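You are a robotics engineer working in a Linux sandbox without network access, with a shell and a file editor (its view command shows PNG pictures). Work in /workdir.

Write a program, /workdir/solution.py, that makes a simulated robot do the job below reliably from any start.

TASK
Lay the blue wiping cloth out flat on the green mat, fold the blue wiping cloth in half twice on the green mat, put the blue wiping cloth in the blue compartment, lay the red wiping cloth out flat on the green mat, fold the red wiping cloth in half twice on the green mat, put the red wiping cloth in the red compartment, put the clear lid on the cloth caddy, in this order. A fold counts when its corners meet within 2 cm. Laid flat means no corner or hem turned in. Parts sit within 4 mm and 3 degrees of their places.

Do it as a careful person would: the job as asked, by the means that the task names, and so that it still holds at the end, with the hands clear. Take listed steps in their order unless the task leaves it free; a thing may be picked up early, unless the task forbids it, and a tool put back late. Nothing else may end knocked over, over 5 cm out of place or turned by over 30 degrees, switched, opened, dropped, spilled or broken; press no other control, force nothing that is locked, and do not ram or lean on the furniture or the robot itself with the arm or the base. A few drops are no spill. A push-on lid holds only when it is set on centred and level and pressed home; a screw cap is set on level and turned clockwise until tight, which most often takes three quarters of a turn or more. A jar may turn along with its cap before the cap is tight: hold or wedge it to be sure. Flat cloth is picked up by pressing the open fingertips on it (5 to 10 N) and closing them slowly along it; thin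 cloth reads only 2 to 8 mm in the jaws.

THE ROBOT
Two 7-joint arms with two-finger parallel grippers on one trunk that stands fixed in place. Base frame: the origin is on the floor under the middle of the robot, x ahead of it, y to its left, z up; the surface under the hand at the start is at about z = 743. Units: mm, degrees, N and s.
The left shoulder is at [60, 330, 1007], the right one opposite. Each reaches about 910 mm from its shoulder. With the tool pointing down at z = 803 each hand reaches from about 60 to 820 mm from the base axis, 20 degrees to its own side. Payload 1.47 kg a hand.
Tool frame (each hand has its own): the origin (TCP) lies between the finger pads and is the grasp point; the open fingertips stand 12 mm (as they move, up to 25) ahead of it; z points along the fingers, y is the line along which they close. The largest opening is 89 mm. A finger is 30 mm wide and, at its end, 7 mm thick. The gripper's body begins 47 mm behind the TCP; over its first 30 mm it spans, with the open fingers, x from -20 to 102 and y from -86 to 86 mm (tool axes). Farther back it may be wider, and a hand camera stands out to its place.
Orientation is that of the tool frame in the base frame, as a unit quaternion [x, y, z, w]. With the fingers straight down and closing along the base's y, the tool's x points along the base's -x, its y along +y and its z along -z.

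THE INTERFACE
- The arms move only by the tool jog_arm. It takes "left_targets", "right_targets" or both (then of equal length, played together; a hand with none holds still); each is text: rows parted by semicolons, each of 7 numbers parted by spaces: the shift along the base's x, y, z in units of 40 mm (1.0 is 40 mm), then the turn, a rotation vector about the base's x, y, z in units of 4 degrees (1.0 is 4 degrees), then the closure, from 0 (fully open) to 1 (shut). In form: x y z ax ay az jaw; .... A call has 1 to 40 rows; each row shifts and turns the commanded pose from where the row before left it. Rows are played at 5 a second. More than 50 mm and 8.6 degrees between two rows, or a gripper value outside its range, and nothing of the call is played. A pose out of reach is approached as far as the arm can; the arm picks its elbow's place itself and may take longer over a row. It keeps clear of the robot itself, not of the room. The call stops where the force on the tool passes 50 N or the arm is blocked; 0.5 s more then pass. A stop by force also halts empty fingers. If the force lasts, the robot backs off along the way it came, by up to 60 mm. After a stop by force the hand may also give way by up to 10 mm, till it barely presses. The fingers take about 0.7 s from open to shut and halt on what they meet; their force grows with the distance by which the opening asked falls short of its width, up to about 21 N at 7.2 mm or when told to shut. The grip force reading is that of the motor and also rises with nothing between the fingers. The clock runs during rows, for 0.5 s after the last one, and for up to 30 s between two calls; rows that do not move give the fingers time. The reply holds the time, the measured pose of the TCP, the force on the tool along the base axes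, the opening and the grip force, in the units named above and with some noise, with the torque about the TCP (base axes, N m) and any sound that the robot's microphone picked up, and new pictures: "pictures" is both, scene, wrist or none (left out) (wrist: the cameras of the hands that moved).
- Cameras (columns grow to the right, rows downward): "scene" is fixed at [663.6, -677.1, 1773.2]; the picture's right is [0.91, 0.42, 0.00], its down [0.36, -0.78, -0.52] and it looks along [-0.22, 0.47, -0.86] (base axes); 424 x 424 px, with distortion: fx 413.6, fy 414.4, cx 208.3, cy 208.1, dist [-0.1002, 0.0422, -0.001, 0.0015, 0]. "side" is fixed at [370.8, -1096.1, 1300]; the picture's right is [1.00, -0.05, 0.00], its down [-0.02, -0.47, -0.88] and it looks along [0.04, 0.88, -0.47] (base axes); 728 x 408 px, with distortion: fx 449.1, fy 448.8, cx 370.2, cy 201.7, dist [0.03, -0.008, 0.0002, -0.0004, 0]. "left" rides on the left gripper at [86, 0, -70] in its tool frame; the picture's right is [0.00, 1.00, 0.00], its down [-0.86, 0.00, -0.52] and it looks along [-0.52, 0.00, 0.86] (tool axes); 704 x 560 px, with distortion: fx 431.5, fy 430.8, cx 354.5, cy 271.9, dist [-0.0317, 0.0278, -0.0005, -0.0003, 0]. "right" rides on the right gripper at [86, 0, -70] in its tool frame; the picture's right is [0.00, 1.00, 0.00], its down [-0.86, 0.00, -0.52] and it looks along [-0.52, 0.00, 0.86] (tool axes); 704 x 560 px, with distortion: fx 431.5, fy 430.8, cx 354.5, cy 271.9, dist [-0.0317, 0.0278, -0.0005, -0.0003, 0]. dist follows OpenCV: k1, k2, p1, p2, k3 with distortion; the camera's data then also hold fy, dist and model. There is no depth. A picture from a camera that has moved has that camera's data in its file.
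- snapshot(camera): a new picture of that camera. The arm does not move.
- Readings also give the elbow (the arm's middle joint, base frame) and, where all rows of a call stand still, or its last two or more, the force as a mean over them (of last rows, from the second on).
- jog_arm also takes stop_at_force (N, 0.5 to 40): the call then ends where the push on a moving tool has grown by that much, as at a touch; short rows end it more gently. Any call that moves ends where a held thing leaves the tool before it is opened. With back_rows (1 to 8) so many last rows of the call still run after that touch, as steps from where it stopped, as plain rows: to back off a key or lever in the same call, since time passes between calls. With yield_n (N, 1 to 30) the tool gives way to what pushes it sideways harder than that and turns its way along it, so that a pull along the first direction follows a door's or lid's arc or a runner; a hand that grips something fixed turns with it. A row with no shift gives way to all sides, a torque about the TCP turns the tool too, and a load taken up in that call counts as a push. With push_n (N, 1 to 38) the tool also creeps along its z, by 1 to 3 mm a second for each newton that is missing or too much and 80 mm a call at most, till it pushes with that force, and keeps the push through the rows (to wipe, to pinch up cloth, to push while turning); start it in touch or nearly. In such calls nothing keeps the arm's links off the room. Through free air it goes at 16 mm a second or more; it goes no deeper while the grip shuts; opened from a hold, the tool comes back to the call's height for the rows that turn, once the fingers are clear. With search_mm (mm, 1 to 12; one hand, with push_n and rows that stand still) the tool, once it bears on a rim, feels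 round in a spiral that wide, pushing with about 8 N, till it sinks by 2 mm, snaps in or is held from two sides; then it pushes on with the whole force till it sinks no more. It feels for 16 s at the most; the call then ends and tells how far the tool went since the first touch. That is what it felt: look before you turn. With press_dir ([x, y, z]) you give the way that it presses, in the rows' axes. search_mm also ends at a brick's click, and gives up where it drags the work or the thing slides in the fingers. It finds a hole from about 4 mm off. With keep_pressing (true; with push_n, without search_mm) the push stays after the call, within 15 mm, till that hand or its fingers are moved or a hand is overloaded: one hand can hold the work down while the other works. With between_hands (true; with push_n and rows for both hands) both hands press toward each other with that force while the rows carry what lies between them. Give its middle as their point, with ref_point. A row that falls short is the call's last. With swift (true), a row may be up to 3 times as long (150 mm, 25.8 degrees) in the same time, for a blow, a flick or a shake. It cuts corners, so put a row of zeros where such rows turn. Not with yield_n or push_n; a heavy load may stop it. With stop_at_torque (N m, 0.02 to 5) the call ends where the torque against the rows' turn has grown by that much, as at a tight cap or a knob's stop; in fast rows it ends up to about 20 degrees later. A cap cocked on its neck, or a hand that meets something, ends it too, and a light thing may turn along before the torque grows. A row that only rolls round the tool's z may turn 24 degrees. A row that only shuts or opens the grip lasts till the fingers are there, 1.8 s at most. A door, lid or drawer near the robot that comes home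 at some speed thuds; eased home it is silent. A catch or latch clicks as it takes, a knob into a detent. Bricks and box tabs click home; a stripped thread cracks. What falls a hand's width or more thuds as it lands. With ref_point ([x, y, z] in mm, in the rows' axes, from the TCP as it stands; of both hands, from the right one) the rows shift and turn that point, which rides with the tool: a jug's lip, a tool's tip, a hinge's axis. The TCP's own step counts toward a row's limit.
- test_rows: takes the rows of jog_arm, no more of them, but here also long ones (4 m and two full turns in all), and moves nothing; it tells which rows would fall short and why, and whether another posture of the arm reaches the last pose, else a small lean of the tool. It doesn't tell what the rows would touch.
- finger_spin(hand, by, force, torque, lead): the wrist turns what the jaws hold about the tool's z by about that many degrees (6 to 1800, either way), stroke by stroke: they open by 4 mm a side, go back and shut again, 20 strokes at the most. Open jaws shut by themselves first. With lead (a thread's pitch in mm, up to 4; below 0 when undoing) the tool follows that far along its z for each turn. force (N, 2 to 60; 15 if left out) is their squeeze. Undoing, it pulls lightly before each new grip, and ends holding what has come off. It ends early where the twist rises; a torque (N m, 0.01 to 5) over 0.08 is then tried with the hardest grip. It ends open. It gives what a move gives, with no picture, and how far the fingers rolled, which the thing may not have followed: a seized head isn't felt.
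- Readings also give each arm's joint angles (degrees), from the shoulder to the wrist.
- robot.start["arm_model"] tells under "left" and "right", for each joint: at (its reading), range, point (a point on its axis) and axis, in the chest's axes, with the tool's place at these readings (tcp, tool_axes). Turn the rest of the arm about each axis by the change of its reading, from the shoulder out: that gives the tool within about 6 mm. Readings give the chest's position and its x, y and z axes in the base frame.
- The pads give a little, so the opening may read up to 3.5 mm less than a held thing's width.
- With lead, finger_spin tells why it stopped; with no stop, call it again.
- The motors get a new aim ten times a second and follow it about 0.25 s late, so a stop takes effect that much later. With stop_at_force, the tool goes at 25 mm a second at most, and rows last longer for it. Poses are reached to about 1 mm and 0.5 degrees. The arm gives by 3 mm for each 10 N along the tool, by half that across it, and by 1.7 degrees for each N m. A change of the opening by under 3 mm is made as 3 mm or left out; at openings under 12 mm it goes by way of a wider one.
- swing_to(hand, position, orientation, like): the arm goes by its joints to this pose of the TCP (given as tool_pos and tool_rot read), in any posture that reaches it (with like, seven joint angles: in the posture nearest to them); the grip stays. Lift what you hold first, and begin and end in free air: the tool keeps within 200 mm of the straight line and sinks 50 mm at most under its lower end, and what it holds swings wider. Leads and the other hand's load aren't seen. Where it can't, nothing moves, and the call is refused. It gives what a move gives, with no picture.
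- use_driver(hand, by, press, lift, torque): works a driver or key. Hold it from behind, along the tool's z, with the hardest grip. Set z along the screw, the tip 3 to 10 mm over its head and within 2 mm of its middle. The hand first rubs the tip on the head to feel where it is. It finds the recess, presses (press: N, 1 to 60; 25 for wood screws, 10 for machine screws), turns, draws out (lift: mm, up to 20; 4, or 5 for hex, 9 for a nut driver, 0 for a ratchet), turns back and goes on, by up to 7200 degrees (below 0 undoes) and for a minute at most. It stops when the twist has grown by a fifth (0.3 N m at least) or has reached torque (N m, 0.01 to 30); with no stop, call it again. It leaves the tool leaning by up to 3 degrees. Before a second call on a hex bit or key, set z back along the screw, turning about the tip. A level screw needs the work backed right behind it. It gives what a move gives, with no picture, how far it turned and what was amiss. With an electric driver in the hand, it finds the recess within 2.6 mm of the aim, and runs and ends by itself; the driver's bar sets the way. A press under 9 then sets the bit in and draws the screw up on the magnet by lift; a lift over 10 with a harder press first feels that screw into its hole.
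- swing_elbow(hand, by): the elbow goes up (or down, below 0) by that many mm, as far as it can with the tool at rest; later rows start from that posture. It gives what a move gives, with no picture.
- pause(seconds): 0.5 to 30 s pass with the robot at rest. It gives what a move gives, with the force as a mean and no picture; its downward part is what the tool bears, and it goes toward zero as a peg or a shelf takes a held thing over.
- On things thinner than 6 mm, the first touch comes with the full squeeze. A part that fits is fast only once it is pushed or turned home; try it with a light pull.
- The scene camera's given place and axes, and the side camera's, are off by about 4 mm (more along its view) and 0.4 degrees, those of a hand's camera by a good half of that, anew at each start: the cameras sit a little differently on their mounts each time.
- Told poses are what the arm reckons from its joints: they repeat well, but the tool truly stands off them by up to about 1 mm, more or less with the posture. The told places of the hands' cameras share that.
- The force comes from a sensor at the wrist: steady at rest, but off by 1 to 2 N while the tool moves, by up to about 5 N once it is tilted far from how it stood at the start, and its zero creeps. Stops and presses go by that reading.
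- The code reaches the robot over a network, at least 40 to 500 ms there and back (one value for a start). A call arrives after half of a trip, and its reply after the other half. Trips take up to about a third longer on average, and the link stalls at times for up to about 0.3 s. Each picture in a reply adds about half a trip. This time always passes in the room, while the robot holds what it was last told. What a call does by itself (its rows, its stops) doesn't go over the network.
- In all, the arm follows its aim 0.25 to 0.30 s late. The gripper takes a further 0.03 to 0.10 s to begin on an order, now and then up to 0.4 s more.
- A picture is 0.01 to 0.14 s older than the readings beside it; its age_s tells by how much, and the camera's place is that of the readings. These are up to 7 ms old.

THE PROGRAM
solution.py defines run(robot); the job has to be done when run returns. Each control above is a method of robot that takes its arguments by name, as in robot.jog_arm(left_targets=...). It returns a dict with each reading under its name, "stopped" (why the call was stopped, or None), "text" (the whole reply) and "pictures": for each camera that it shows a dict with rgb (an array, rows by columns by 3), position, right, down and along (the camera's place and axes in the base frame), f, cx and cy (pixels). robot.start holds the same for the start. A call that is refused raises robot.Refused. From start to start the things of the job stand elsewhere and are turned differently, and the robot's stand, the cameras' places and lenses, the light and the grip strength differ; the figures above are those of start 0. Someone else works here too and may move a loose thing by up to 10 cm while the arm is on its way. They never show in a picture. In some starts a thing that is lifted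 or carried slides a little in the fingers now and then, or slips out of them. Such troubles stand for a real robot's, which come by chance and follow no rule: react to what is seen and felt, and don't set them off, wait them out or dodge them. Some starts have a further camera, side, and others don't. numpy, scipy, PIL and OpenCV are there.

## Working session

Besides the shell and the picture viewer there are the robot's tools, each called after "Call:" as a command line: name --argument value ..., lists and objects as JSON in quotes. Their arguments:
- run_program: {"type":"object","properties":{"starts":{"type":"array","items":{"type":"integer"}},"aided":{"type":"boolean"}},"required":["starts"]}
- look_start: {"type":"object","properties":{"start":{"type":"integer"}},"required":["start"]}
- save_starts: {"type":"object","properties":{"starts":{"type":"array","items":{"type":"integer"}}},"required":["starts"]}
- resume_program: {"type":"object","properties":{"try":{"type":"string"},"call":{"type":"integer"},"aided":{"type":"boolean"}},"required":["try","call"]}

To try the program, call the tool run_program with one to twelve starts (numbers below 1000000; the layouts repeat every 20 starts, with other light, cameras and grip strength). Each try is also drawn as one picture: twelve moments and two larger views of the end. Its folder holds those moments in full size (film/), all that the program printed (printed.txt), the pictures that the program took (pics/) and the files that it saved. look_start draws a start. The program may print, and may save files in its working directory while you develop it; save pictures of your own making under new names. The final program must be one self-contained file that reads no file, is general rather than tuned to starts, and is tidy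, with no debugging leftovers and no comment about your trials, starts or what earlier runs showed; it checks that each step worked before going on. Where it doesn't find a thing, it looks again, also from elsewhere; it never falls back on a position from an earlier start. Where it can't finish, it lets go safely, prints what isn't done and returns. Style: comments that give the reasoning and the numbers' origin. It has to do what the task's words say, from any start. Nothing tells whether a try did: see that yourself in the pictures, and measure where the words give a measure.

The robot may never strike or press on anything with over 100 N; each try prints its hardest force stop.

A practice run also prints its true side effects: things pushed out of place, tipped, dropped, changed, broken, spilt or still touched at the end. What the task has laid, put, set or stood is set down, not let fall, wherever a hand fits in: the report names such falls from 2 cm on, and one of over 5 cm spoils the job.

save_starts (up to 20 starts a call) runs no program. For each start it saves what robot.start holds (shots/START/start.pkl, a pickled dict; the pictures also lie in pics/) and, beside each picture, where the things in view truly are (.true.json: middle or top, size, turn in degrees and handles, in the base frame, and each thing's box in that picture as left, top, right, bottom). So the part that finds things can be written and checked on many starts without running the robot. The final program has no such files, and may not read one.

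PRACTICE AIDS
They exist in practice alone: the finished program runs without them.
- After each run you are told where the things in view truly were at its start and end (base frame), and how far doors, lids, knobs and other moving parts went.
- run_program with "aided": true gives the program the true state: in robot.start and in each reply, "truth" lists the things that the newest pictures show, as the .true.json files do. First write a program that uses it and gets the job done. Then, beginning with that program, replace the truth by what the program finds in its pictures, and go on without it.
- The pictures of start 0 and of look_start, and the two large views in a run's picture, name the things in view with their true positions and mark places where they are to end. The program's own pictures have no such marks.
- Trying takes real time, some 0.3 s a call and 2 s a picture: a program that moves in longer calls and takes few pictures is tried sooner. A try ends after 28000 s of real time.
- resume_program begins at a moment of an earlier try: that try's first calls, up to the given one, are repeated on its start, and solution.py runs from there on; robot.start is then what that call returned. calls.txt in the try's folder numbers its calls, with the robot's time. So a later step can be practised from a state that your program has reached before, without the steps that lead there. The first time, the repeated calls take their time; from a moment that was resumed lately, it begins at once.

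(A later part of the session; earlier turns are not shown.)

```bash
cd /workdir; sed -n 268,356p src/d_job.py; cat dev/t10.py; cat dev/log.py
```

```text
                if abs(turn) > 105 or not all(arms.reaches(h, spot[h]) for h in HANDS):
                    continue
                for rank, ends in enumerate(((90, -270), (90, -90), (270, -90), (270, -270))):
                    yaws = {h: end - turn for h, end in zip(HANDS, ends)}
                    if (all(YAW_RANGE[h][0] <= yaws[h] <= YAW_RANGE[h][1] for h in HANDS)
                            and arms.gap({h: pose(spot[h], MAT_Z, yaws[h], 36.0) for h in HANDS}) > 10):
                        options.append((doubt + abs(turn) / 45 + rank / 4 + 3 * repeats,
                                        {h: (spot[h], yaws[h], 0.0) for h in HANDS}, way, repeats))
        return min(options, key=lambda o: o[0])[1:] if options else None

    def lay_by_hem(self, holds, way, repeats, inset, press):
        """Take a hem by both ends and lay the cloth down anew; the rest falls open."""
        arms, hands = self.arms, self.hands
        line = unit(holds["left"][0] - holds["right"][0])
        inward = {h: 10 * (way * across(line) - OUTWARD[h] * line) for h in HANDS}
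        hands.pinch_top(holds, inward, press, min(self.floor(hold[0]) for hold in holds.values()))
        span = length((arms.pose["left"] - arms.pose["right"])[:2]) - 1
        # The pinch takes up 18 mm on its inner side.
        self.lay_pair(way, ramp(SIDE - 18 - inset[1], 14), span, step=V["hstep"], back=V["back"])
        hands.spread(HANDS, (way, 0))
        self.hem = (self.hint[0] + [45 * way, 0], repeats + 1)

    def on_mat(self, cloth):
        return bool((abs(cloth.outline - self.mat) < self.mat_size / 2 + 3).all())

    def is_open(self, cloth):
        return cloth.whole and self.on_mat(cloth) and cloth.area > OPEN and abs(cloth.box()[1][1]) < 0.3

    def is_flat(self, cloth):
        """Nothing turned in; and so little slack or shear that the first fold will meet.

        Creases that no lay takes out shorten a side for good, so each lay that leaves it
        as it was makes the check a little milder.
        """
        if not self.is_open(cloth):
            return False
        sides, (cut, dent), mild = cloth.sides(), cloth.flaws(), self.near_misses
        return (cut < min(9 + mild, 15) and dent < min(14 + mild, 20) and sides.max() > SIDE - 10 - mild
                and np.ptp(sides) < 9 + 2 * mild and abs(cloth.skew()) < 8 + 3 * mild)

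    def flatten(self, colour, cloth, folds):
        """One step toward a flat cloth: lay it by a hem, or unfurl it if none shows or that does not help."""
        # Of a failed first fold the near side is a hem; the far one only looks like one.
        # Over a second layer the pinch is light and farther in, where it takes the top one alone.
        ways, inset, press = ((-1,), (34, 44), 3.0) if folds == 1 else ((1, -1), (22, 30), 5.0)
        # Of a cloth that covers under 60 % of its size, straight runs are folds more often than hems.
        holds = self.hem_holds(cloth, ways, inset) if folds == 1 or cloth.area > 0.6 * SEEN ** 2 else None
        self.misses = self.misses + 1 if cloth.area < OPEN else 0
        self.near_misses += self.is_open(cloth)
        if folds > 1:
            self.hint = (cloth.square()[0], 0.05)  # where a packet has its own corners
        if holds is None or self.misses > 2:
            self.misses, self.hem = 0, (np.zeros(2), 0)
            self.unfurl(colour, cloth)
        else:
            self.places[colour] = self.middle
            self.lay_by_hem(*holds, inset, press)

    # ---- folding

    def fold_first(self, cloth):
        """Lift the cloth along its middle line, so that the halves hang together, and lay it down."""
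        hands, ends = self.hands, cloth.square()
        left, right = (ends[0] + ends[1]) / 2, (ends[2] + ends[3]) / 2
        line = unit(right - left)
        left, right = (cloth.halfway(p, line) for p in (left + 23 * line, right - 23 * line))
        line = unit(right - left)
        hands.pinch({"left": (left, yaw_along("left", line), 0.0), "right": (right, yaw_along("right", line), 0.0)}, press=7.0)
        hands.check_holds(HANDS)
        points = ramp(SIDE / 2 - 10, 10, 3.0)
        end = np.clip(500, self.mat[0] - 25, self.mat[0] + 55)
        hands.carry_pair(np.array([end - points[-1][0], self.middle[1]]), MAT_Z + points[0][1] + CLEAR,
                         length(right - left) + 3, lean=35.0)
        hands.lay(HANDS, (1, 0), points, land=9.0, step=24.0, back=0.0)
        hands.slip_off(HANDS, (1, 0))
        return np.array([end - 50, self.middle[1]])

    def fold_second(self, strip):
        """Turn the strip's right end over onto its left end, which stays where it lies.

        Only a scoop takes both layers. It leaves a kink that makes the last 15 mm stand up,
        so that end is ironed afterward.
        """
        arms, hands, ends = self.arms, self.hands, strip.square()
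        first, last = unit(ends[2] - ends[3]), unit(ends[1] - ends[0])
        inward = unit(ends[0] - ends[3] + ends[1] - ends[2])
        # The far side goes to the hand whose shoulder is nearer. The hands lean apart to find room.
        far, near = HANDS if self.mat[1] > 20 else HANDS[::-1]
        start = {near: ends[3] + V['inset'] * first, far: ends[2] - V['finset'] * first}
# batch harness: real loop, truth gates, every step recorded
LOG['arms'] = None
_fc = Job.find_cloth
def find_cloth(self, *a, **k):
    c = _fc(self, *a, **k); LOG['seenpic'] = LOG['n']
    if LOG.get('pending'):
        kind, d = LOG.pop('pending'); rec(kind, pic=LOG['n'], colour=LOG['colour'], **d)
        if kind in ('f2', 'shear'): print('R', kind, d['v'], '%.0f' % spread(self.arms), layers(self.arms) if own(self.arms) is not None else '')
        if kind == 'f1': print('R', kind, d['v'], [ints(q) for q in pairs(self.arms)])
        if kind == 'unfurl': print('R', kind, d['v'], d['before']['open'], '->', d['after']['open'])
        if kind == 'hem': print('R', kind, d['v'], 'way', d['way'], d['before']['open'], '->', d['after']['open'], 'flat' if self.is_flat(c) else '')
    return c
Job.find_cloth = find_cloth
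def stepped(name, kind, **choices):
    f = getattr(Job, name)
    def g(self, *a):
        v = vary(**choices); V['pitch'] = 17 if V['inset'] < 25 else 21; REC.clear(); snap(self.arms, 'before'); n = LOG['seenpic']
        r = f(self, *a); snap(self.arms, 'after')
        LOG['pending'] = kind, dict(V=dict(V), v=v, pic0=n, way=a[1] if kind == 'hem' else 0, **REC)
        return r
    setattr(Job, name, g)
stepped('lay_by_hem', 'hem', back=[6])
stepped('fold_first', 'f1')
stepped('fold_second', 'f2', over=[3, 8], inset=[19, 30], anchor=[10, 16])
stepped('unfurl', 'unfurl', clean=[400, 0])
_strip, _packet = Job.is_strip, Job.is_packet
Job.is_strip = lambda s, c: _strip(s, c) and max(map(length, pairs(s.arms)), default=0) < 26
Job.is_packet = lambda s, c: c.whole and (abs(c.box()[2] - SEEN / 2) < 45).all() and spread(s.arms) < 70
_tp = Job.take_packet
def take_packet(self, packet):
    REC.clear(); REC['v'] = vary(sdeep=[36, 42, 48], sp=[7, 10]); snap(self.arms, 'before'); REC['pic0'] = LOG['seenpic']
    print('     take', REC['v'])
    try: return _tp(self, packet)
    except Trouble:
        LOG['scoops'] = LOG.get('scoops', 0) + 1
        if LOG['scoops'] > 4: raise Late
        raise
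    finally: snap(self.arms, 'hang')
Job.take_packet = take_packet
def is_stowed(self, colour, centre, axis, before):
    n = LOG['n']; self.look("right", centre, 330.0); snap(self.arms, 'after')
    rec('stow', V=V, picb=n, pic=LOG['n'], centre=centre, axis=axis, colour=colour, **REC)
    print('R stow', '%.0f' % spread(self.arms), layers(self.arms), ints(own(self.arms).mean(0)[:2] - centre), ints(np.array(_cloth(self.arms)['centre'][:2]) - centre))
    LOG['stows'] = LOG.get('stows', 0) + 1
    return True
Job.is_stowed = is_stowed
_bc = Job.begin_cloth
def begin_cloth(self):
    _bc(self); self.near_misses = 1
Job.begin_cloth = begin_cloth
def run(robot):
    job = Job(robot); arms = LOG['arms'] = job.arms; random.seed(os.urandom(8)); print(os.getcwd())
    LOG['cap'] = 3300
    try:
        job.find_mat(); print('mat', job.mat.round(1), _thing(arms, 'green mat')['top'], arms.camera_error)
        for c in ('blue', 'red'):
            LOG['colour'] = c; job.put_away(c)
        job.close_caddy(); print('DONE')
    except Late: print('LATE')
    except Exception: fail()
    print('real %.0f' % (time.time() - LOG['t0']))


# ---- dev logging (not part of the final program)
import pickle, time, traceback, builtins
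def print(*a, **k):
    with open('log.txt', 'a') as f: builtins.print(*a, **k, file=f)
LOG = dict(n=0, t0=time.time(), colour='blue', pinch=None, F=None, seenpic=0)
def _thing(arms, name):
    return next((t for t in (arms.reading.get('truth') or []) if t['name'] == name), None)
def _cloth(arms):
    return _thing(arms, LOG['colour'] + ' wiping cloth')
def say(arms, *a):
    t = _cloth(arms)
    print('%3.0fs' % arms.reading['time_s'], *a, *([] if t is None or 'own_corners' not in t else [' '.join('%d,%d,%d' % (k[0], k[1], k[2] - 743) for k in t['own_corners']), t.get('lies_open')]))
_picture = Arms.picture
def picture(self, camera):
    shot = _picture(self, camera); LOG['n'] += 1
    pickle.dump((shot, _cloth(self), {h: self.tip(h) for h in HANDS}, LOG['colour'], self.reading.get('truth')), open('k_%02d.pkl' % LOG['n'], 'wb'))
    say(self, 'pic', LOG['n'], camera)
    return shot
Arms.picture = picture
_pinch = Handling.pinch
def pinch(self, holds, *a, **k):
    LOG['pinch'] = holds
    pickle.dump(holds, open('p_%02d.pkl' % LOG['n'], 'wb'))
    try: _pinch(self, holds, *a, **k)
    finally: print('     pinch', *['%s %s y%.0f w%.1f' % (h[0], np.round(v[0]).astype(int).tolist(), v[1], self.arms.width(h)) for h, v in holds.items()], 'F', LOG.get('F'))
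Handling.pinch = pinch
_touch = Handling.touch
def touch(self, holds, *a, **k):
    r = _touch(self, holds, *a, **k); LOG['F'] = [(float(self.arms.force(h)[2]), round(float(self.arms.tip(h)[2]) - 743, 1)) for h in holds]; return r
Handling.touch = touch

def fail():
    print(''.join(traceback.format_exc().splitlines(True)[-4:]), end='')

_init = Arms.__init__
def init(self, robot):
    class R:
        def __getattr__(_, name):
            f = getattr(robot, name)
            if name not in ('jog_arm', 'swing_elbow'): return f
            def g(**k):
                t = time.time(); r = f(**k)
                open('times.txt', 'a').write('%s %.1f sim %.1f real %.1f %s\n' % (name, r['time_s'], r['time_s'] - self.reading['time_s'], time.time() - t, r['stopped'] or ''))
                return r
            return g
    _init(self, R())
Arms.__init__ = init
print('clock', time.strftime('%H:%M:%S'))

def shape(tag, cloth):
    q = cloth.square()
    print('     %s box %s area %.3f short %s' % (tag, cloth.box()[2].round(), cloth.area / SIDE ** 2, [int(np.linalg.norm(cloth.outline - k, axis=1).min()) for k in q]))

import os, random, itertools
def own(arms):
    t = _cloth(arms)
    return None if t is None or 'own_corners' not in t else np.array(t['own_corners'], float)
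def pairs(arms):
    "lower minus upper, for the best pairing"
    k = own(arms)
    if k is None: return []
    best = min((((0, 1), (2, 3)), ((0, 3), (1, 2))), key=lambda q: sum(length(k[a] - k[b]) for a, b in q))
    best = sorted(best, key=lambda ab: -k[list(ab), 1].mean())
    return [(k[a] - k[b]) * (1 if k[a][2] < k[b][2] else -1) for a, b in best]
def spread(arms):
    k = own(arms)
    return 999 if k is None else max(length(a - b) for a, b in itertools.combinations(k, 2))
def meas(c):
    s, (cut, dent) = c.sides(), c.flaws()
    return 'sides %s cut %.0f dent %.0f skew %.0f area %.3f at %s %+.0f' % (s.round().astype(int).tolist(), cut, dent, c.skew(), c.area / SEEN ** 2, c.centre.round().astype(int).tolist(), np.degrees(np.arcsin(c.box()[1][1])))
def traced(cls, name, after=None):
    f = getattr(cls, name)
    def g(self, *a, **k):
        if after is None: say(self.arms, '>>', name)
        r = f(self, *a, **k)
        if after: after(self, name, r)
        return r
    setattr(cls, name, g)
for n in ('unfurl', 'fold_first', 'fold_second', 'carry_in', 'take_back', 'recover'): traced(Job, n)
traced(Job, 'find_cloth', lambda s, n, r: print('     seen', meas(r)))
traced(Job, 'lay_by_hem', lambda s, n, r: say(s.arms, '<< lay_by_hem'))
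traced(Job, 'hem_holds', lambda s, n, r: print('     hem way', r and r[1:]))
def _tips(s): return ' '.join('%s(%d,%d,%d)w%.1f' % (h[0], *(s.arms.tip(h) - [0, 0, 743]), s.arms.width(h)) for h in HANDS if s.arms.pose[h][6] == 0)
_lay = Handling.lay
def lay(self, *a, **k):
    say(self.arms, '   hang', _tips(self)); _lay(self, *a, **k); say(self.arms, '   laid', _tips(self))
Handling.lay = lay
_move = Arms.move
class Late(BaseException): pass
def move(self, ways, *a, **k):
    if time.time() - LOG['t0'] > LOG.get('cap', 1e9): raise Late
    try: return _move(self, ways, *a, **k)
    except FellShort:
        print('SHORT', {h: (ints(np.atleast_2d(w)[-1]), ints(self.pose[h]), ints(self.reading[h + '_joint angles'])) for h, w in ways.items()}, [ints(self.reading[h + '_elbow']) for h in HANDS]); raise
Arms.move = move
def vary(**choices):
    V.update({k: random.choice(v) for k, v in choices.items()})
    return ' '.join('%s=%g' % (k, V[k]) for k in choices)
def ints(v): return np.round(v).astype(int).tolist()

import json
REC = {}
def rec(kind, **k):
    with open('rec.jsonl', 'a') as f: f.write(json.dumps(dict(kind=kind, **k), default=lambda o: np.round(o, 1).tolist()) + '\n')
def snap(arms, tag):
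    REC[tag] = dict(k=own(arms), tips={h: [*arms.tip(h), arms.width(h)] for h in HANDS if arms.pose[h][6] == 0}, t=arms.reading['time_s'], open=(_cloth(arms) or {}).get('lies_open'))
def lay(self, hands, way, points, **k):
    arms = self.arms
    say(arms, '   hang', _tips(self)); snap(arms, 'hang'); REC['pinch'] = LOG['pinch']; REC['F'] = LOG['F']
    _lay(self, hands, way, points, **k); say(arms, '   laid', _tips(self)); snap(arms, 'laid')
Handling.lay = lay

def layers(arms):
    "corners by rising height, about their mean"
    k = own(arms); k = k[np.argsort(k[:, 2], kind='stable')]
    return ints(k - k.mean(0))
```

```bash
cd /workdir; cat src/b_vision.py
```

```text
# ---------------------------------------------------------------- vision

SIDE = 274.0        # a cloth's side, measured on one that lies flat
SEEN = SIDE + 7     # the same in an outline, which takes in some blur and shadow
CELL = SIDE / 4     # its white stripes part it into 4 by 4 squares
STRIPE = 5.4        # their width; each square has one along two of its sides


def project(shot, points):
    """Pixels of base-frame points; points that the lens model cannot place get -9."""
    d = np.asarray(points, float) - shot["position"]
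    depth = d @ shot["along"]
    x, y = d @ shot["right"] / np.maximum(depth, 1), d @ shot["down"] / np.maximum(depth, 1)
    k1, k2, p1, p2, k3 = shot.get("dist", np.zeros(5))
    r = x * x + y * y
    gain = 1 + r * (k1 + r * (k2 + r * k3))
    u = shot["cx"] + shot["f"] * (x * gain + 2 * p1 * x * y + p2 * (r + 2 * x * x))
    v = shot["cy"] + shot.get("fy", shot["f"]) * (y * gain + p1 * (r + 2 * y * y) + 2 * p2 * x * y)
    return np.where(((depth < 1) | (r > 1.6))[..., None], -9.0, np.stack([u, v], -1))


def rays(shot, pixels):
    """Base-frame directions of pixels."""
    lens = np.array([[shot["f"], 0, shot["cx"]], [0, shot.get("fy", shot["f"]), shot["cy"]], [0, 0, 1]])
    flat = cv2.undistortPoints(np.asarray(pixels, float).reshape(-1, 1, 2), lens,
                               np.asarray(shot.get("dist", np.zeros(5)), float))[:, 0]
    return shot["along"] + flat[:, :1] * shot["right"] + flat[:, 1:] * shot["down"]


def finger_mask(shot):
    """The part of a hand camera's picture that its own fingers cover."""
    mask = np.zeros(shot["rgb"].shape[:2], np.uint8)
    if "hand" in shot:
        tip, axes, opening = shot["hand"]
        end = 2 - tip_shortfall(opening)
        for side in (1, -1):
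            # 30 mm wide, and thicker toward the knuckle than the 7 mm at the end.
            box = [[x, side * (opening / 2 + y), z] for x in (-17, 17)
                   for y, z in ((-2, end), (10, end), (-2, -62), (34, -62), (18, end - 25))]
            d = (tip + np.array(box) @ axes.T) - shot["position"]
            pixels = np.stack([d @ shot["right"], d @ shot["down"]], 1) / (d @ shot["along"])[:, None]
            pixels = pixels * shot["f"] + [shot["cx"], shot["cy"]]
            cv2.fillConvexPoly(mask, cv2.convexHull(pixels.astype(np.int32)), 1)
    return mask


def colour_mask(rgb, colour):
    """Ratios of the channels, so that shade and exposure drop out."""
    r, g, b = (cv2.GaussianBlur(rgb.astype(np.float32), (0, 0), 0.7) + 2).transpose(2, 0, 1)
    if colour == "blue":
        return (b > 1.4 * r) & (b > 1.13 * g) & (b > 28)
    if colour == "red":
        # Green no higher than a little over blue keeps orange things out.
        return (r > 1.6 * g) & (r > 1.5 * b) & (g < 1.6 * b) & (r > 32)
    return (g > 1.25 * r) & (g > 1.08 * b) & (g > 20)


def disc(size):
    return cv2.getStructuringElement(cv2.MORPH_ELLIPSE, (size, size))


class TopView:
    """A picture laid onto a plane (level, or rising along y by `tilt`), a pixel a mm, indexed [x, y]."""

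    def __init__(self, shot, centre, half=(330, 380), z=MAT_Z + 1.5, tilt=0.0):
        self.shot = shot
        self.origin = np.round(np.asarray(centre, float) - half)
        x, y = np.meshgrid(*(self.origin[i] + np.arange(2 * half[i]) for i in (0, 1)), indexing="ij")
        run, rise = np.multiply.outer(heading(tilt), y - centre[1])
        pixels = project(shot, np.stack([x, centre[1] + run, z + rise], -1)).astype(np.float32)
        self.rgb = cv2.remap(shot["rgb"], pixels, None, cv2.INTER_LINEAR)
        free = 1 - finger_mask(shot)
        free[:1], free[-1:], free[:, :1], free[:, -1:] = 0, 0, 0, 0
        self.seen = cv2.remap(free, pixels, None, cv2.INTER_NEAREST)
        self.seen[:1], self.seen[-1:], self.seen[:, :1], self.seen[:, -1:] = 0, 0, 0, 0
        # Stripes and hems are near grey, the cloth between them is not.
        smooth = cv2.GaussianBlur(self.rgb.astype(np.float32), (0, 0), 0.8) + 2
        self.greyness = smooth.min(2) / smooth.max(2)
        self.stripes = cv2.morphologyEx(self.greyness, cv2.MORPH_TOPHAT, disc(13))

    def sample(self, layer, points):
        index = np.moveaxis(np.asarray(points, float) - self.origin, -1, 0)
        return map_coordinates(layer.astype(np.float32), index, order=1)

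    def patches(self, mask, least=1500):
        """The connected parts of a mask with their holes filled, largest first."""
        mask = cv2.morphologyEx(mask.astype(np.uint8) & self.seen, cv2.MORPH_OPEN, disc(3))
        mask = cv2.morphologyEx(mask, cv2.MORPH_CLOSE, disc(11))  # bridges the 5 mm stripes
        found = cv2.findContours(mask, cv2.RETR_EXTERNAL, cv2.CHAIN_APPROX_NONE)[0]
        found = sorted((c for c in found if cv2.contourArea(c) >= least), key=cv2.contourArea)
        return [Patch(self, c) for c in found[::-1]]

    def cloths(self, colour):
        body = colour_mask(self.rgb, colour)
        green = colour_mask(self.rgb, "green")
        # A pale hem shows only against the mat: it is what lies between the two colours.
        near = [cv2.dilate(m.astype(np.uint8), disc(13)) > 0 for m in (body, green)]
        table = cv2.morphologyEx((~body & ~green).astype(np.uint8), cv2.MORPH_OPEN, disc(13)) > 0
        return self.patches(body | (near[0] & near[1] & ~green & ~table))


class Patch:
    """An outline in a top view. It runs anticlockwise, so the inside is on its left."""

    def __init__(self, view, contour):
        self.view = view
        self.mask = np.zeros(view.seen.shape, np.uint8)
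        cv2.drawContours(self.mask, [contour], -1, 1, -1)
        self.area = float(self.mask.sum())
        self.centre = np.argwhere(self.mask).mean(0) + view.origin
        points = contour[:, 0, ::-1].astype(float) + view.origin
        if np.sum(points[:, 0] * np.roll(points[:, 1], -1) - points[:, 1] * np.roll(points[:, 0], -1)) < 0:
            points = points[::-1]
        # Smoothed over the pixel steps, with a point each millimetre.
        points = sum(np.roll(points, k, 0) for k in range(-2, 3)) / 5
        run = np.concatenate([[0], np.cumsum(np.linalg.norm(np.diff(points, axis=0), axis=1))])
        self.outline = np.stack([np.interp(np.arange(run[-1]), run, points[:, i]) for i in (0, 1)], 1)
        self.hidden = view.sample(cv2.erode(view.seen, disc(9)), self.outline) < 0.5
        self.whole = self.hidden.sum() < 12

    def box(self):
        """Smallest rectangle round it: centre, the axis nearest to x, size along and across that."""
        centre, size, angle = cv2.minAreaRect(self.outline.astype(np.float32))
        axis, size = np.array([np.cos(np.radians(angle)), np.sin(np.radians(angle))]), np.array(size)
        if abs(axis[0]) < abs(axis[1]):
            axis, size = across(axis), size[::-1]
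        return np.array(centre), axis * np.sign(axis[0]), size

    def square(self):
        """Corners of a four-sided patch, where its sides meet: near left, far left, far right, near right."""
        centre, axis, size = self.box()
        local = (self.outline - centre) @ np.stack([axis, across(axis)], 1) / (size / 2)
        sides = []
        for k, sign in ((0, -1), (1, 1), (0, 1), (1, -1)):
            points = self.outline[(sign * local[:, k] > 0.6) & (abs(local[:, 1 - k]) < 0.8)]
            sides.append(fit_line(points) if len(points) > 10 else
                         (centre + sign * size[k] / 2 * (axis, across(axis))[k], (across(axis), axis)[k]))
        return np.array([crossing(*sides[k], *sides[(k + 1) % 4]) for k in range(4)])

    def tips(self):
        """The same corners as they lie: a slack side draws its corner in from where the sides meet."""
        nearest = [np.linalg.norm(self.outline - end, axis=1).argmin() for end in self.square()]
        return np.array([crossing(*fit_line(self.stretch(i + 6, i + 30)), *fit_line(self.stretch(i - 6, i - 30)))
                         for i in nearest])

    def sides(self):
        """Left, far, right and near side, from tip to tip."""
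        tips = self.tips()
        return np.linalg.norm(np.roll(tips, -1, 0) - tips, axis=1)

    def skew(self):
        """How far it is sheared from one side to the other; its diagonals differ by 1.41 times that."""
        tips = self.tips()
        return (length(tips[0] - tips[2]) - length(tips[1] - tips[3])) / np.sqrt(2)

    def flaws(self):
        """The most that a corner is cut off, and the deepest dent in a side."""
        ends = self.square()
        cut = max(np.linalg.norm(self.outline - end, axis=1).min() for end in ends)
        depth = np.min([abs((self.outline - end) @ across(unit(side)))
                        for end, side in zip(ends, np.roll(ends, -1, 0) - ends)], 0)
        return float(cut), float(depth.max())

    def stripe(self, point, along):
        """The middle of the stripe that runs `along` within 20 mm of the point."""
        aside, run = np.arange(-20, 20.1, 0.5), np.arange(-14.0, 15.0, 2.0)
        points = point + aside[:, None, None] * across(along) + run[:, None] * along
        grey = np.median(self.view.sample(self.view.greyness, points), 1)
        peak = np.clip(grey - (np.median(grey) + grey.max()) / 2, 1e-9, None)
        return point + peak @ aside / peak.sum() * across(along)

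    def wide_hem(self, way):
        """Of the hems toward `way` and away from it, one is a full stripe wide: the way to that one."""
        offset, whites = self.outline - self.centre, []
        between = abs(offset @ across(way)) < 0.35 * np.ptp(offset @ across(way))
        for side in (way, -way):
            edge = self.outline[between & (offset @ side > 0)]
            grey = self.view.sample(self.view.greyness, edge - np.arange(-1.0, 11.0)[:, None, None] * side)
            whites.append(np.median(np.clip(grey - grey[-1], 0, None).sum(0)))
        return way if whites[0] > whites[1] else -way

    def halfway(self, point, along):
        """The cloth's middle line near the point: the edge of the middle stripe toward the wide hem."""
        return self.stripe(point, along) + STRIPE / 2 * self.wide_hem(across(along))

    def stretch(self, first, last):
        return self.outline[np.arange(first, last, 1 if last > first else -1) % len(self.outline)]

    def plain_round(self, point):
        """How far from the point the nearest stripe is, hems apart; 15 stray pixels do not count."""
        inner = cv2.erode(self.mask & self.view.seen, disc(15)) > 0
        marks = np.argwhere(inner & (self.view.stripes > 0.13)) + self.view.origin
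        return min([CELL, *np.sort(np.linalg.norm(marks - point, axis=1))[15:16]])

    def corners(self):
        """The outline's sharp outward bends."""
        ahead, behind = (np.roll(self.outline, k, 0) - self.outline for k in (-22, 22))
        angle = np.degrees(np.arctan2(ahead[:, 0] * behind[:, 1] - ahead[:, 1] * behind[:, 0],
                                      (ahead * behind).sum(1))) % 360
        least = np.min([np.roll(angle, k) for k in range(-20, 21)], 0)
        return [Corner(self, i) for i in np.flatnonzero((angle == least) & (angle < 135))
                if not self.hidden[i]]

    def hems(self):
        """Long straight runs of the outline from an own corner: (doubt, first end, last end)."""
        corners, found = self.corners(), []
        for corner in corners:
            for sense in (1, -1) if corner.doubt < 4 else ():
                points = self.stretch(corner.index, corner.index + sense * int(SEEN + 25))
                hidden = self.hidden[(corner.index + sense * np.arange(len(points))) % len(self.hidden)]
                run = 0
                for k in range(60, len(points), 4):
                    bow = abs((points[:k] - points[0]) @ across(unit(points[k] - points[0]))).max()
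                    bend = unit(points[k] - points[k - 12]) @ unit(points[k] - points[0])
                    if bow > 16 or bend < 0.8 or hidden[k]:
                        break
                    run = k
                end, doubt = points[run], 5.0
                for other in corners:
                    if length(other.place - points[run]) < 14:
                        end, doubt = other.place, min(other.doubt, 5.0)
                missing = SEEN - length(end - corner.place)
                if -14 < missing < 75:
                    found.append((corner.doubt + doubt + abs(missing) / 7, *(corner.place, end)[::sense]))
        return found

    def foothold(self, wish, ridge, opening, room=24):
        """The place nearest to `wish` where both open fingertips stand on the cloth."""
        shifts = np.mgrid[-room:room + 1:2, -room:room + 1:2].reshape(2, -1).T
        shifts = shifts[np.argsort(np.linalg.norm(shifts, axis=1))]
        cover = []
        for side in (1, -1):
            sole = [u * ridge + side * (opening / 2 + v) * across(ridge)
                    for u in np.linspace(-14, 14, 8) for v in (1, 4, 7)]
            cover.append(self.view.sample(self.mask, wish + shifts[:, None] + np.array(sole)).mean(1))
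        cover = np.minimum(*cover)
        return wish + shifts[np.argmax(cover >= min(0.85, cover.max()))]


def fit_line(points):
    """Middle and direction (first to last) of points."""
    middle = points.mean(0)
    way = np.linalg.svd(points - middle, full_matrices=False)[2][0]
    return middle, way * np.sign(way @ (points[-1] - points[0]))


def crossing(a, way_a, b, way_b):
    return a + way_a * np.linalg.lstsq(np.stack([way_a, -way_b], 1), b - a, rcond=None)[0][0]


class Corner:
    """A bend of a cloth's outline, and how much it looks like one of the cloth's own corners."""

    def __init__(self, patch, index):
        self.index = index
        self.place = patch.outline[index]
        (a, self.ahead), (b, self.behind) = (fit_line(patch.stretch(index + 6 * s, index + 48 * s)) for s in (1, -1))
        self.inward = unit(self.ahead + self.behind)
        meet = crossing(a, self.ahead, b, self.behind)
        if abs(self.ahead @ self.behind) < 0.77 and length(meet - self.place) < 8:
            self.place = meet
        near = patch.stretch(index - 10, index + 11)
        bend = np.degrees(np.arccos(np.clip(unit(near[0] - near[10]) @ unit(near[20] - near[10]), -1, 1)))
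        # An own corner is sharp and a whole cell from any stripe; no other place is more than half a cell.
        self.doubt = (CELL - patch.plain_round(self.place)) / 11 + max(0.0, bend - 90) / 28


LID = np.array([366.0, 184.0])  # the lid and the caddy's rim, measured in top views
RIM_Z = TABLE_Z + 50            # this and the lid's heights were measured by touch
SEAT_Z = RIM_Z - 7              # the lid stands on a 7 mm lip, which goes down inside the rim
PLATE = 10.0                    # the lid's top over the foot of that lip
KNOB = 30.0                     # the middle of its knob's head over the same; it is as wide


def fit_rim(view, centre, turns, search):
    """Centre and turn of the lid-sized rectangle with the sharpest edges near a guess."""
    light = np.log(view.rgb.astype(np.float32).mean(2) + 8)
    seen, best = cv2.erode(view.seen, disc(9)), (-1.0, centre, 0.0)
    for turn in turns:
        axes, score, middle = (heading(turn), across(heading(turn))), 1.0, np.array(centre, float)
        for k, (out, along) in enumerate((axes, axes[::-1])):
            # Both edges are searched a little farther than `search`, as the size is known to 2 mm.
            deep = np.arange(-search - 3, search + 3.5, 0.5)
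            run = np.linspace(-0.4, 0.4, 40) * LID[1 - k]
            edges = []
            for side in (1, -1):
                points = centre + (side * LID[k] / 2 + deep)[:, None, None] * out + run[:, None] * along
                step = view.sample(light, points + out) - view.sample(light, points - out)
                edges.append(abs(np.median(step * view.sample(seen, points), 1)))
            pairs = np.sqrt(np.outer(*edges)) * (abs(deep[:, None] - deep) <= 3)
            i, j = np.unravel_index(pairs.argmax(), pairs.shape)
            score, middle = score * np.sqrt(pairs[i, j]), middle + (deep[i] + deep[j]) / 2 * out
        best = max(best, (score, middle, float(turn)), key=lambda b: b[0])
    return best[1], best[2], best[0]


def knobs_in(view):
    """Places that look like the lid's knob: 30 mm wide with a dark outline (its top may shine)."""
    light = np.log(view.rgb.astype(np.float32).max(2) + 40)
    radius = np.hypot(*np.mgrid[-30:31, -30:31])
    sector = np.degrees(np.arctan2(*np.mgrid[-30:31, -30:31])) % 360 // 45

    def mean(layer, k, low, high):
        part = ((sector == k) & (radius > low) & (radius < high)).astype(np.float32)
        return cv2.filter2D(layer, -1, part / part.sum())

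    # The outline has to show all the way round, which rules out edges and corners of dark things.
    darkest = cv2.erode(light, disc(5))
    contrast = np.min([mean(light, k, 21, 27) - mean(darkest, k, 12, 15) for k in range(8)], 0)
    contrast *= cv2.erode(view.seen, disc(55))
    peaks = np.argwhere((contrast == cv2.dilate(contrast, disc(41))) & (contrast > 0.42))  # a knob has 0.6 or more
    ways, reach = np.stack([heading(a) for a in range(0, 360, 10)]), np.arange(11.0, 20.0, 0.25)
    for peak in sorted(peaks, key=lambda p: -contrast[tuple(p)])[:3]:
        place = peak + view.origin
        for _ in range(2):
            rise = np.gradient(view.sample(light, place + reach[:, None, None] * ways), axis=0)
            place = place + 2 * (reach[rise.argmax(0)] @ ways) / len(ways)
        yield place, contrast[tuple(peak)]


def caddy_in(shot, near):
    """Centre and turn of the open caddy, or None."""
    view = TopView(shot, near, (330, 260), RIM_Z)
    floors = [view.patches(colour_mask(view.rgb, colour), 12000) for colour in ("blue", "red")]
    pairs = [(a.box()[0], b.box()[0]) for a in floors[0] for b in floors[1] if 130 < length(a.centre - b.centre) < 200]
    if not pairs:
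        return None
    blue, red = pairs[0]
    turn = (np.degrees(np.arctan2(*(red - blue)[::-1])) + 90) % 180 - 90
    # The floors lie deeper than the rim, so they seem nearer to the camera's foot than they are.
    eye = shot["position"]
    centre = eye[:2] + ((blue + red) / 2 - eye[:2]) * (eye[2] - MAT_Z) / (eye[2] - RIM_Z)
    centre, turn, _ = fit_rim(view, centre, turn + np.arange(-5, 5.1, 0.25), 7)
    return np.array([*centre, turn])


def lid_in(shot, near):
    """Centre, turn and tilt of the lid: on the table, on the caddy, or leaning on it; or None."""
    best = (0.02, None)  # in log light its edges step by 0.1 or more, the knob's outline by 0.6
    # Leaning on the caddy's long wall, it is tilted by 16 degrees at least and 33 at most.
    for foot, tilt in ((TABLE_Z, 0), (SEAT_Z + 3, 0), *((TABLE_Z + 92 * heading(t)[1], t) for t in (18, 24, 30))):
        upright, back = heading(tilt)
        for knob, contrast in knobs_in(TopView(shot, near, (250, 220), foot + KNOB * upright)):
            centre = knob + [0, (KNOB - PLATE) * back]
            view = TopView(shot, centre, (220, 220), foot + PLATE * upright, tilt)
            turn = fit_rim(view, centre, np.arange(-45, 45, 1.5), 5)[1]
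            turn, sharpness = fit_rim(view, centre, turn + np.arange(-1.5, 1.6, 0.25), 5)[1:]
            best = max(best, (sharpness * contrast, np.array([*centre, turn, tilt])), key=lambda b: b[0])
    return best[1]
```

```bash
cd /workdir; cat src/a_motion.py
```

```text
"""Lay out, fold twice and stow two wiping cloths, then put the lid on their caddy.

Units are mm, degrees and N, in the base frame. A pose is
[x, y, z of the shut fingertips, yaw, pitch, roll, opening].
"""
from itertools import product

import cv2
import numpy as np
from scipy.ndimage import map_coordinates
from scipy.spatial.transform import Rotation

HANDS = ("left", "right")
OTHER = {"left": "right", "right": "left"}
OUTWARD = {"left": 1.0, "right": -1.0}
MAT_Z = 743.0       # top of the mat, as the task gives it
TABLE_Z = 740.0     # the mat is 3 mm thick
TRAVEL_Z = 840.0    # clears the caddy's rim (50 mm) and a crumpled cloth (60 mm)
TIP = 24.5          # shut fingertips ahead of the TCP
CAMERA = np.array([86.0, 0.0, -70.0 - TIP])  # hand camera from the fingertips, tool axes
LOOK_PITCH = 31.2   # the camera leans by this much, so this pitch points it straight down
REACH = 632.0       # shoulder to wrist: the links add up to 649, less a margin
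GIVE = 0.33         # mm that the arm gives along the tool for each N
# Yaws that joint 7 allows (its range is 350 degrees, the middle is not at yaw 0).
YAW_RANGE = {"left": (-15.0, 300.0), "right": (-300.0, 15.0)}
# Side by side the hands point their cameras the same way: facing cameras would meet.
PAIR_YAW = {"left": 90.0, "right": -270.0}
# Joint angles of either arm with its elbow up, well inside all limits (the arms are mirror images).
EASY_POSTURE = [45.0, -40.0, -35.0, 138.0, -22.0, 78.0, -158.0]


class Trouble(Exception):
    """A step did not work; the caller lets go, looks again and starts it anew."""


class FellShort(Trouble):
    """An arm met a joint's limit or its own body."""


# ---------------------------------------------------------------- geometry

def unit(v):
    v = np.asarray(v, float)
    return v / max(np.linalg.norm(v), 1e-9)


def length(v):
    return float(np.linalg.norm(v))


def across(v):
    """v turned by 90 degrees in the table's plane."""
    return np.array([-v[1], v[0]])


def heading(turn):
    return np.array([np.cos(np.radians(turn)), np.sin(np.radians(turn))])


def pose(xy, z, yaw, opening=0.0, pitch=0.0):
    return np.array([xy[0], xy[1], z, yaw, pitch, 0.0, opening], float)


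def changed(p, by=(0, 0, 0), **fields):
    p = np.array(p, float)
    for name, value in fields.items():
        p[("x", "y", "z", "yaw", "pitch", "roll", "opening").index(name)] = value
    p[:3] += by
    return p


FINGERS_DOWN = np.diag([-1.0, 1.0, -1.0])


def orientation(yaw, pitch, roll):
    """The roll is about a level line and the pitch about the jaws' own axis, so a held ridge stays level."""
    return FINGERS_DOWN @ Rotation.from_euler("ZXY", [-yaw, roll, pitch], degrees=True).as_matrix()


def yaw_for(hand, ridge, near):
    """The yaw next to `near` that lays the fingers' width along the line `ridge`."""
    low, high = YAW_RANGE[hand]
    yaws = np.degrees(np.arctan2(ridge[1], ridge[0])) + 180.0 * np.arange(-3, 4)
    yaws = yaws[(yaws >= low) & (yaws <= high)]
    return float(yaws[np.argmin(abs(yaws - near))])


def tip_shortfall(opening):
    """How far open fingertips stand behind shut ones: they swing on 55 mm links."""
    return TIP + 30.0 - np.sqrt(55.0 ** 2 - (opening / 2 - 9.0) ** 2)


def hand_balls(tcp, axes, opening):
    """The hand as balls (centres, radii): fingers, body, camera, its strut, box, wrist."""
    half = opening / 2
    balls = np.array([
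        [0, half + 6, 5, 19], [0, -half - 6, 5, 19], [0, half + 22, -40, 22],
        [0, -half - 22, -40, 22], [0, 22, -70, 40], [0, -22, -70, 40], [0, 0, -125, 52],
        [88, 0, -78, 22], [58, 0, -105, 14], [-48, 0, -95, 27], [0, 0, -185, 46],
        [0, 0, -245, 52], [0, 0, -280, 52]], float)
    return tcp + balls[:, :3] @ axes.T, balls[:, 3]


# ---------------------------------------------------------------- motion

class Arms:
    """Turns poses into jog rows and keeps the two hands off each other."""

    def __init__(self, robot):
        self.robot = robot
        self.reading = dict(robot.start)
        self.shoulder = {h: np.array([60.0, 330.0 * s, 1007.0]) for h, s in zip(HANDS, (1, -1))}
        self.pose, self.aim = {}, {}
        self.camera_error = {h: np.zeros(2) for h in HANDS}  # along the picture's right and down
        for hand in HANDS:
            width = self.width(hand)
            self.pose[hand] = pose((0, 0), 0, 0, width if width > 12 else 0.0)
            self.resync(hand)

    def width(self, hand):
        return self.reading[hand + "_grip_width"]

    def force(self, hand):
        return np.array(self.reading[hand + "_contact_force"], float)

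    def axes(self, hand):
        return Rotation.from_quat(self.reading[hand + "_tool_rot"]).as_matrix()

    def tip(self, hand):
        return np.array(self.reading[hand + "_tool_pos"]) + TIP * self.axes(hand)[:, 2]

    def resync(self, hand):
        """After a stop the rows go on from where the hand is, not from where it was sent."""
        axes, force, p = self.axes(hand), self.force(hand), self.pose[hand]
        p[:3] = self.tip(hand) - GIVE / 2 * (force + axes[:, 2] * (force @ axes[:, 2]))
        turn, p[5], p[4] = Rotation.from_matrix(FINGERS_DOWN @ axes).as_euler("ZXY", degrees=True)
        # Joint 7 reads about -135 at yaw 0; that tells which full turn the yaw is in.
        rough = OUTWARD[hand] * (self.reading[hand + "_joint angles"][6] + 135.0)
        p[3] = rough + (-turn - rough + 180) % 360 - 180
        self.aim[hand] = (p[:3] - TIP * axes[:, 2], axes)

    def stretch_of(self, hand, tip, axes):
        """Shoulder to wrist. The wrist lies 247 behind the TCP and 76 off the tool's axis."""
        v = self.shoulder[hand] - (tip - (TIP + 247.0) * axes[:, 2])
        along = v @ axes[:, 2]
        return np.hypot(along, np.sqrt(max(v @ v - along ** 2, 0.0)) - 76.0)

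    def reaches(self, hand, xy):
        """Whether the hand gets to the table there with its fingers straight down."""
        away = length(np.asarray(xy) - self.shoulder[hand][:2])
        return away > 170 and self.stretch_of(hand, np.array([*xy, MAT_Z]), FINGERS_DOWN) <= REACH

    def frame(self, hand, p):
        """TCP and axes of a pose. Beyond the reach, the fingers lean outward to get there."""
        axes = orientation(*p[3:6])
        if self.stretch_of(hand, p[:3], axes) > REACH:
            hinge = np.cross(unit([*(p[:2] - self.shoulder[hand][:2]), 0]), [0, 0, 1])
            low, high = 0.0, np.radians(50)
            for _ in range(9):
                lean = (low + high) / 2
                leant = Rotation.from_rotvec(hinge * lean).as_matrix() @ axes
                low, high = (lean, high) if self.stretch_of(hand, p[:3], leant) > REACH else (low, lean)
            axes = leant
        return p[:3] - TIP * axes[:, 2], axes

    def dip(self, hand, p):
        """How far the lowest corner of leaning fingertips (30 by 5 mm) lies under their middle."""
        return float(abs(self.frame(hand, p)[1][2, :2]) @ [15, p[6] / 2 + 5])

    def gap(self, poses):
        """Free space between the hands; a hand that is not named stays where it is."""
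        both = {**self.pose, **poses}
        (a, ra), (b, rb) = (hand_balls(*self.frame(h, both[h]), both[h][6]) for h in HANDS)
        return float((np.linalg.norm(a[:, None] - b, axis=2) - ra[:, None] - rb).min())

    def plan(self, ways, step, hold):
        """Rows (one pose for each hand) through the waypoints, `step` mm apart at most."""
        ways = {h: np.atleast_2d(np.array(w, float)) for h, w in ways.items()}
        rows, at = [], {h: self.pose[h] for h in ways}
        for i in range(max(map(len, ways.values()))):
            to = {h: w[min(i, len(w) - 1)] for h, w in ways.items()}
            count = 1
            for h in ways:
                lean = [Rotation.from_matrix(self.frame(h, p)[1] @ orientation(*p[3:6]).T)
                        for p in (at[h], to[h])]
                turn = length((to[h] - at[h])[3:6]) + 1.5 * np.degrees((lean[0] * lean[1].inv()).magnitude())
                # A row may be 50 mm and 8.6 degrees long.
                count = max(count, length((to[h] - at[h])[:3]) / step, turn / 8.0)
            count = int(np.ceil(count - 1e-6))
            rows += [{h: at[h] + (to[h] - at[h]) * k / count for h in ways} for k in range(1, count + 1)]
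            at = to
        return rows + [at] * hold

    def is_clear(self, rows):
        limit = min(6.0, self.gap({}) - 1.0)
        return all(self.gap(row) >= limit for row in rows)

    def jog_rows(self, rows):
        """Rows as numbers for jog_arm, with the frames they lead to; long ones are split."""
        out, aim = [], dict(self.aim)
        for row in rows:
            goal = {h: self.frame(h, p) for h, p in row.items()}
            steps = {h: (tcp - aim[h][0], Rotation.from_matrix(axes @ aim[h][1].T).as_rotvec(degrees=True))
                     for h, (tcp, axes) in goal.items()}
            parts = int(max(max(length(s) / 49.5, length(t) / 8.5) for s, t in steps.values())) + 1
            numbers = {h: [*(s / 40 / parts), *(t / 4 / parts), np.clip(1 - row[h][6] / 89, 0, 1)]
                       for h, (s, t) in steps.items()}
            for k in range(1, parts + 1):
                frames = {h: (aim[h][0] + s * k / parts,
                              Rotation.from_rotvec(t * k / parts, degrees=True).as_matrix() @ aim[h][1])
                          for h, (s, t) in steps.items()}
                out.append((row, numbers, frames))
            aim.update(goal)
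        return out

    def move(self, ways, step=44.0, hold=0, checked=True, **options):
        """Play the waypoints of one hand or both. Returns whether a touch ended the call."""
        rows = self.plan(ways, step, hold)
        if checked and not self.is_clear(rows):
            raise Trouble("the hands would touch each other")
        rows = self.jog_rows(rows)
        for first in range(0, len(rows), 40):
            part = rows[first:first + 40]
            targets = {h + "_targets": ";".join(" ".join("%.5f" % v for v in numbers[h])
                                                for _, numbers, _ in part) for h in ways}
            reply = self.robot.jog_arm(**targets, **options)
            self.reading.update(reply)
            astray = False
            for h in ways:
                self.pose[h], self.aim[h] = part[-1][0][h].copy(), part[-1][2][h]
                turned = np.degrees(Rotation.from_matrix(self.axes(h) @ self.aim[h][1].T).magnitude())
                off = length(self.tip(h) - self.pose[h][:3]) - GIVE * length(self.force(h))
                if reply["stopped"] or off > 6 or turned > 4 or "push_n" in options:
                    self.resync(h)
                    astray = astray or off > 15 or turned > 20
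            if reply["stopped"] and "stop_at_force" in options:
                return True
            if reply["stopped"]:
                raise Trouble(reply["stopped"])
            if astray:
                raise FellShort("an arm fell short of its way")
        return False

    def shift(self, hands, by=(0, 0, 0), step=44.0, hold=0, **fields):
        self.move({h: changed(self.pose[h], by, **fields) for h in hands}, step, hold)

    def spin(self, hand, yaw):
        """Turn an empty upright hand on the spot: rows that only roll may be 24 degrees."""
        p = self.pose[hand]
        count = int(abs(yaw - p[3]) / 23) + 1
        rows = [{hand: changed(p, yaw=y)} for y in np.linspace(p[3], yaw, count + 1)[1:]]
        upright = self.aim[hand][1][2, 2] < -0.9999 and self.frame(hand, p)[1][2, 2] < -0.9999
        if upright and self.is_clear(rows):
            row = "0 0 0 0 0 %.5f %.5f" % ((yaw - p[3]) / count / 4, np.clip(1 - p[6] / 89, 0, 1))
            turn = Rotation.from_euler("z", yaw - p[3], degrees=True).as_matrix()
            self.reading.update(self.robot.jog_arm(**{hand + "_targets": ";".join([row] * count)}))
            self.pose[hand], self.aim[hand] = rows[-1][hand], (self.aim[hand][0], turn @ self.aim[hand][1])
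            if self.reading["stopped"] or length(self.axes(hand) - self.aim[hand][1]) > 0.1:
                self.resync(hand)

    def raise_elbows(self, hands=HANDS):
        """To spare a far turned wrist an arm drops its elbow inward, into the other arm's way."""
        for hand in hands:
            self.reading.update(self.robot.swing_elbow(hand=hand, by=250.0))

    def part(self):
        """Hands that stand in each other's way go straight apart, the upper one upward too."""
        apart = unit([*(self.pose["left"] - self.pose["right"])[:2], 0.0] + np.array([0.0, 30.0, 0.0]))
        upper = max(HANDS, key=lambda h: self.pose[h][2])
        for h in (upper, OTHER[upper]):
            if self.pose[h][6] > 0 or self.width(h) < 1:
                rise = [0, 0, 60 if h == upper else 0] if self.pose[h][2] > TRAVEL_Z - 15 else [0, 0, 90]
                self.move({h: [changed(self.pose[h], rise), changed(self.pose[h], OUTWARD[h] * 160 * apart + rise)]},
                          25.0, checked=False, stop_at_force=15.0)

    def wound_up(self, hand):
        """Whether the arm has drifted toward the limits of its shoulder, upper arm, forearm or wrist."""
        joints = self.reading[hand + "_joint angles"]
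        return abs(joints[0]) > 152 or abs(joints[2]) > 163 or abs(joints[4]) > 100 or joints[5] < 0

    def unwind(self, hand):
        """Swing a hand to its own side, into an easy posture, and no lower than it is."""
        if self.pose[hand][2] < 940:
            self.shift([hand], z=950.0)
        place = [380.0, 330.0 * OUTWARD[hand], max(1010.0, float(self.pose[hand][2]) + TIP)]
        try:
            self.reading.update(self.robot.swing_to(
                hand=hand, position=place, orientation=[0.0, 1.0, 0.0, 0.0], like=EASY_POSTURE))
        except self.robot.Refused:
            self.raise_elbows([hand])
        self.resync(hand)

    def travel(self, goals):
        """Take empty hands to their goals; an arm that falls short tries on in another posture."""
        for attempt in range(3):
            # The upper hand goes first: it is in the other's way up.
            for h in sorted(goals, key=lambda h: -self.pose[h][2]):
                if attempt == 2 or self.wound_up(h):
                    self.unwind(h)
            try:
                return self.travel_once(goals)
            except FellShort:
                if attempt == 2:
                    raise
                self.raise_elbows()

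    def travel_once(self, goals):
        """Go over everything on the table, or straight if the goal is close by."""
        low = [h for h in goals if self.pose[h][2] < TRAVEL_Z - 15]
        if low and any(abs(goals[h][3] - self.pose[h][3]) > 110 for h in low):
            self.shift(low, z=TRAVEL_Z)
        for h, goal in goals.items():
            if abs(goal[3] - self.pose[h][3]) > 110:
                self.spin(h, goal[3])

        def way(h):
            here, goal = self.pose[h], goals[h]
            if length((goal - here)[:4]) < 25:
                return [goal]
            points = [changed(here, z=TRAVEL_Z)] if here[2] < TRAVEL_Z - 15 else []
            return points + ([changed(goal, z=TRAVEL_Z)] if goal[2] < TRAVEL_Z - 15 else []) + [goal]

        def is_free(first):
            rows = self.plan({first: way(first)}, 46.0, 0)
            return self.is_clear(rows + [{**rows[-1], **row} for row in self.plan({OTHER[first]: way(OTHER[first])}, 46.0, 0)])

        if len(goals) == 1 or self.is_clear(self.plan({h: way(h) for h in goals}, 46.0, 0)):
            self.move({h: way(h) for h in goals}, 46.0)
            return
        # One after the other. The hand that is nearer to its goal begins, or the other arm would get under it.
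        for h in sorted(goals, key=lambda h: (not is_free(h), length((goals[h] - self.pose[h])[:2]))):
            self.move({h: way(h)}, 46.0)

    def picture(self, camera):
        reply = self.robot.snapshot(camera=camera)
        self.reading.update(reply)
        shot = dict(reply["pictures"][camera])
        if camera in HANDS:
            shot["hand"] = (self.tip(camera), self.axes(camera), self.width(camera))
            shot["position"] = shot["position"] - self.camera_error[camera] @ [shot["right"], shot["down"]]
        return shot


def look_pose(xy, height, yaw):
    """Puts the hand's camera `height` over xy, looking straight down past open fingers."""
    # The fingers stand in one side of the picture; the shift moves xy away from them.
    xy = np.asarray(xy) + 0.09 * height * np.array([np.cos(np.radians(yaw)), np.sin(np.radians(yaw))])
    tip = np.array([*xy, MAT_Z + height]) - orientation(yaw, LOOK_PITCH, 0) @ CAMERA
    return pose(tip, tip[2], yaw, 89.0, LOOK_PITCH)
```

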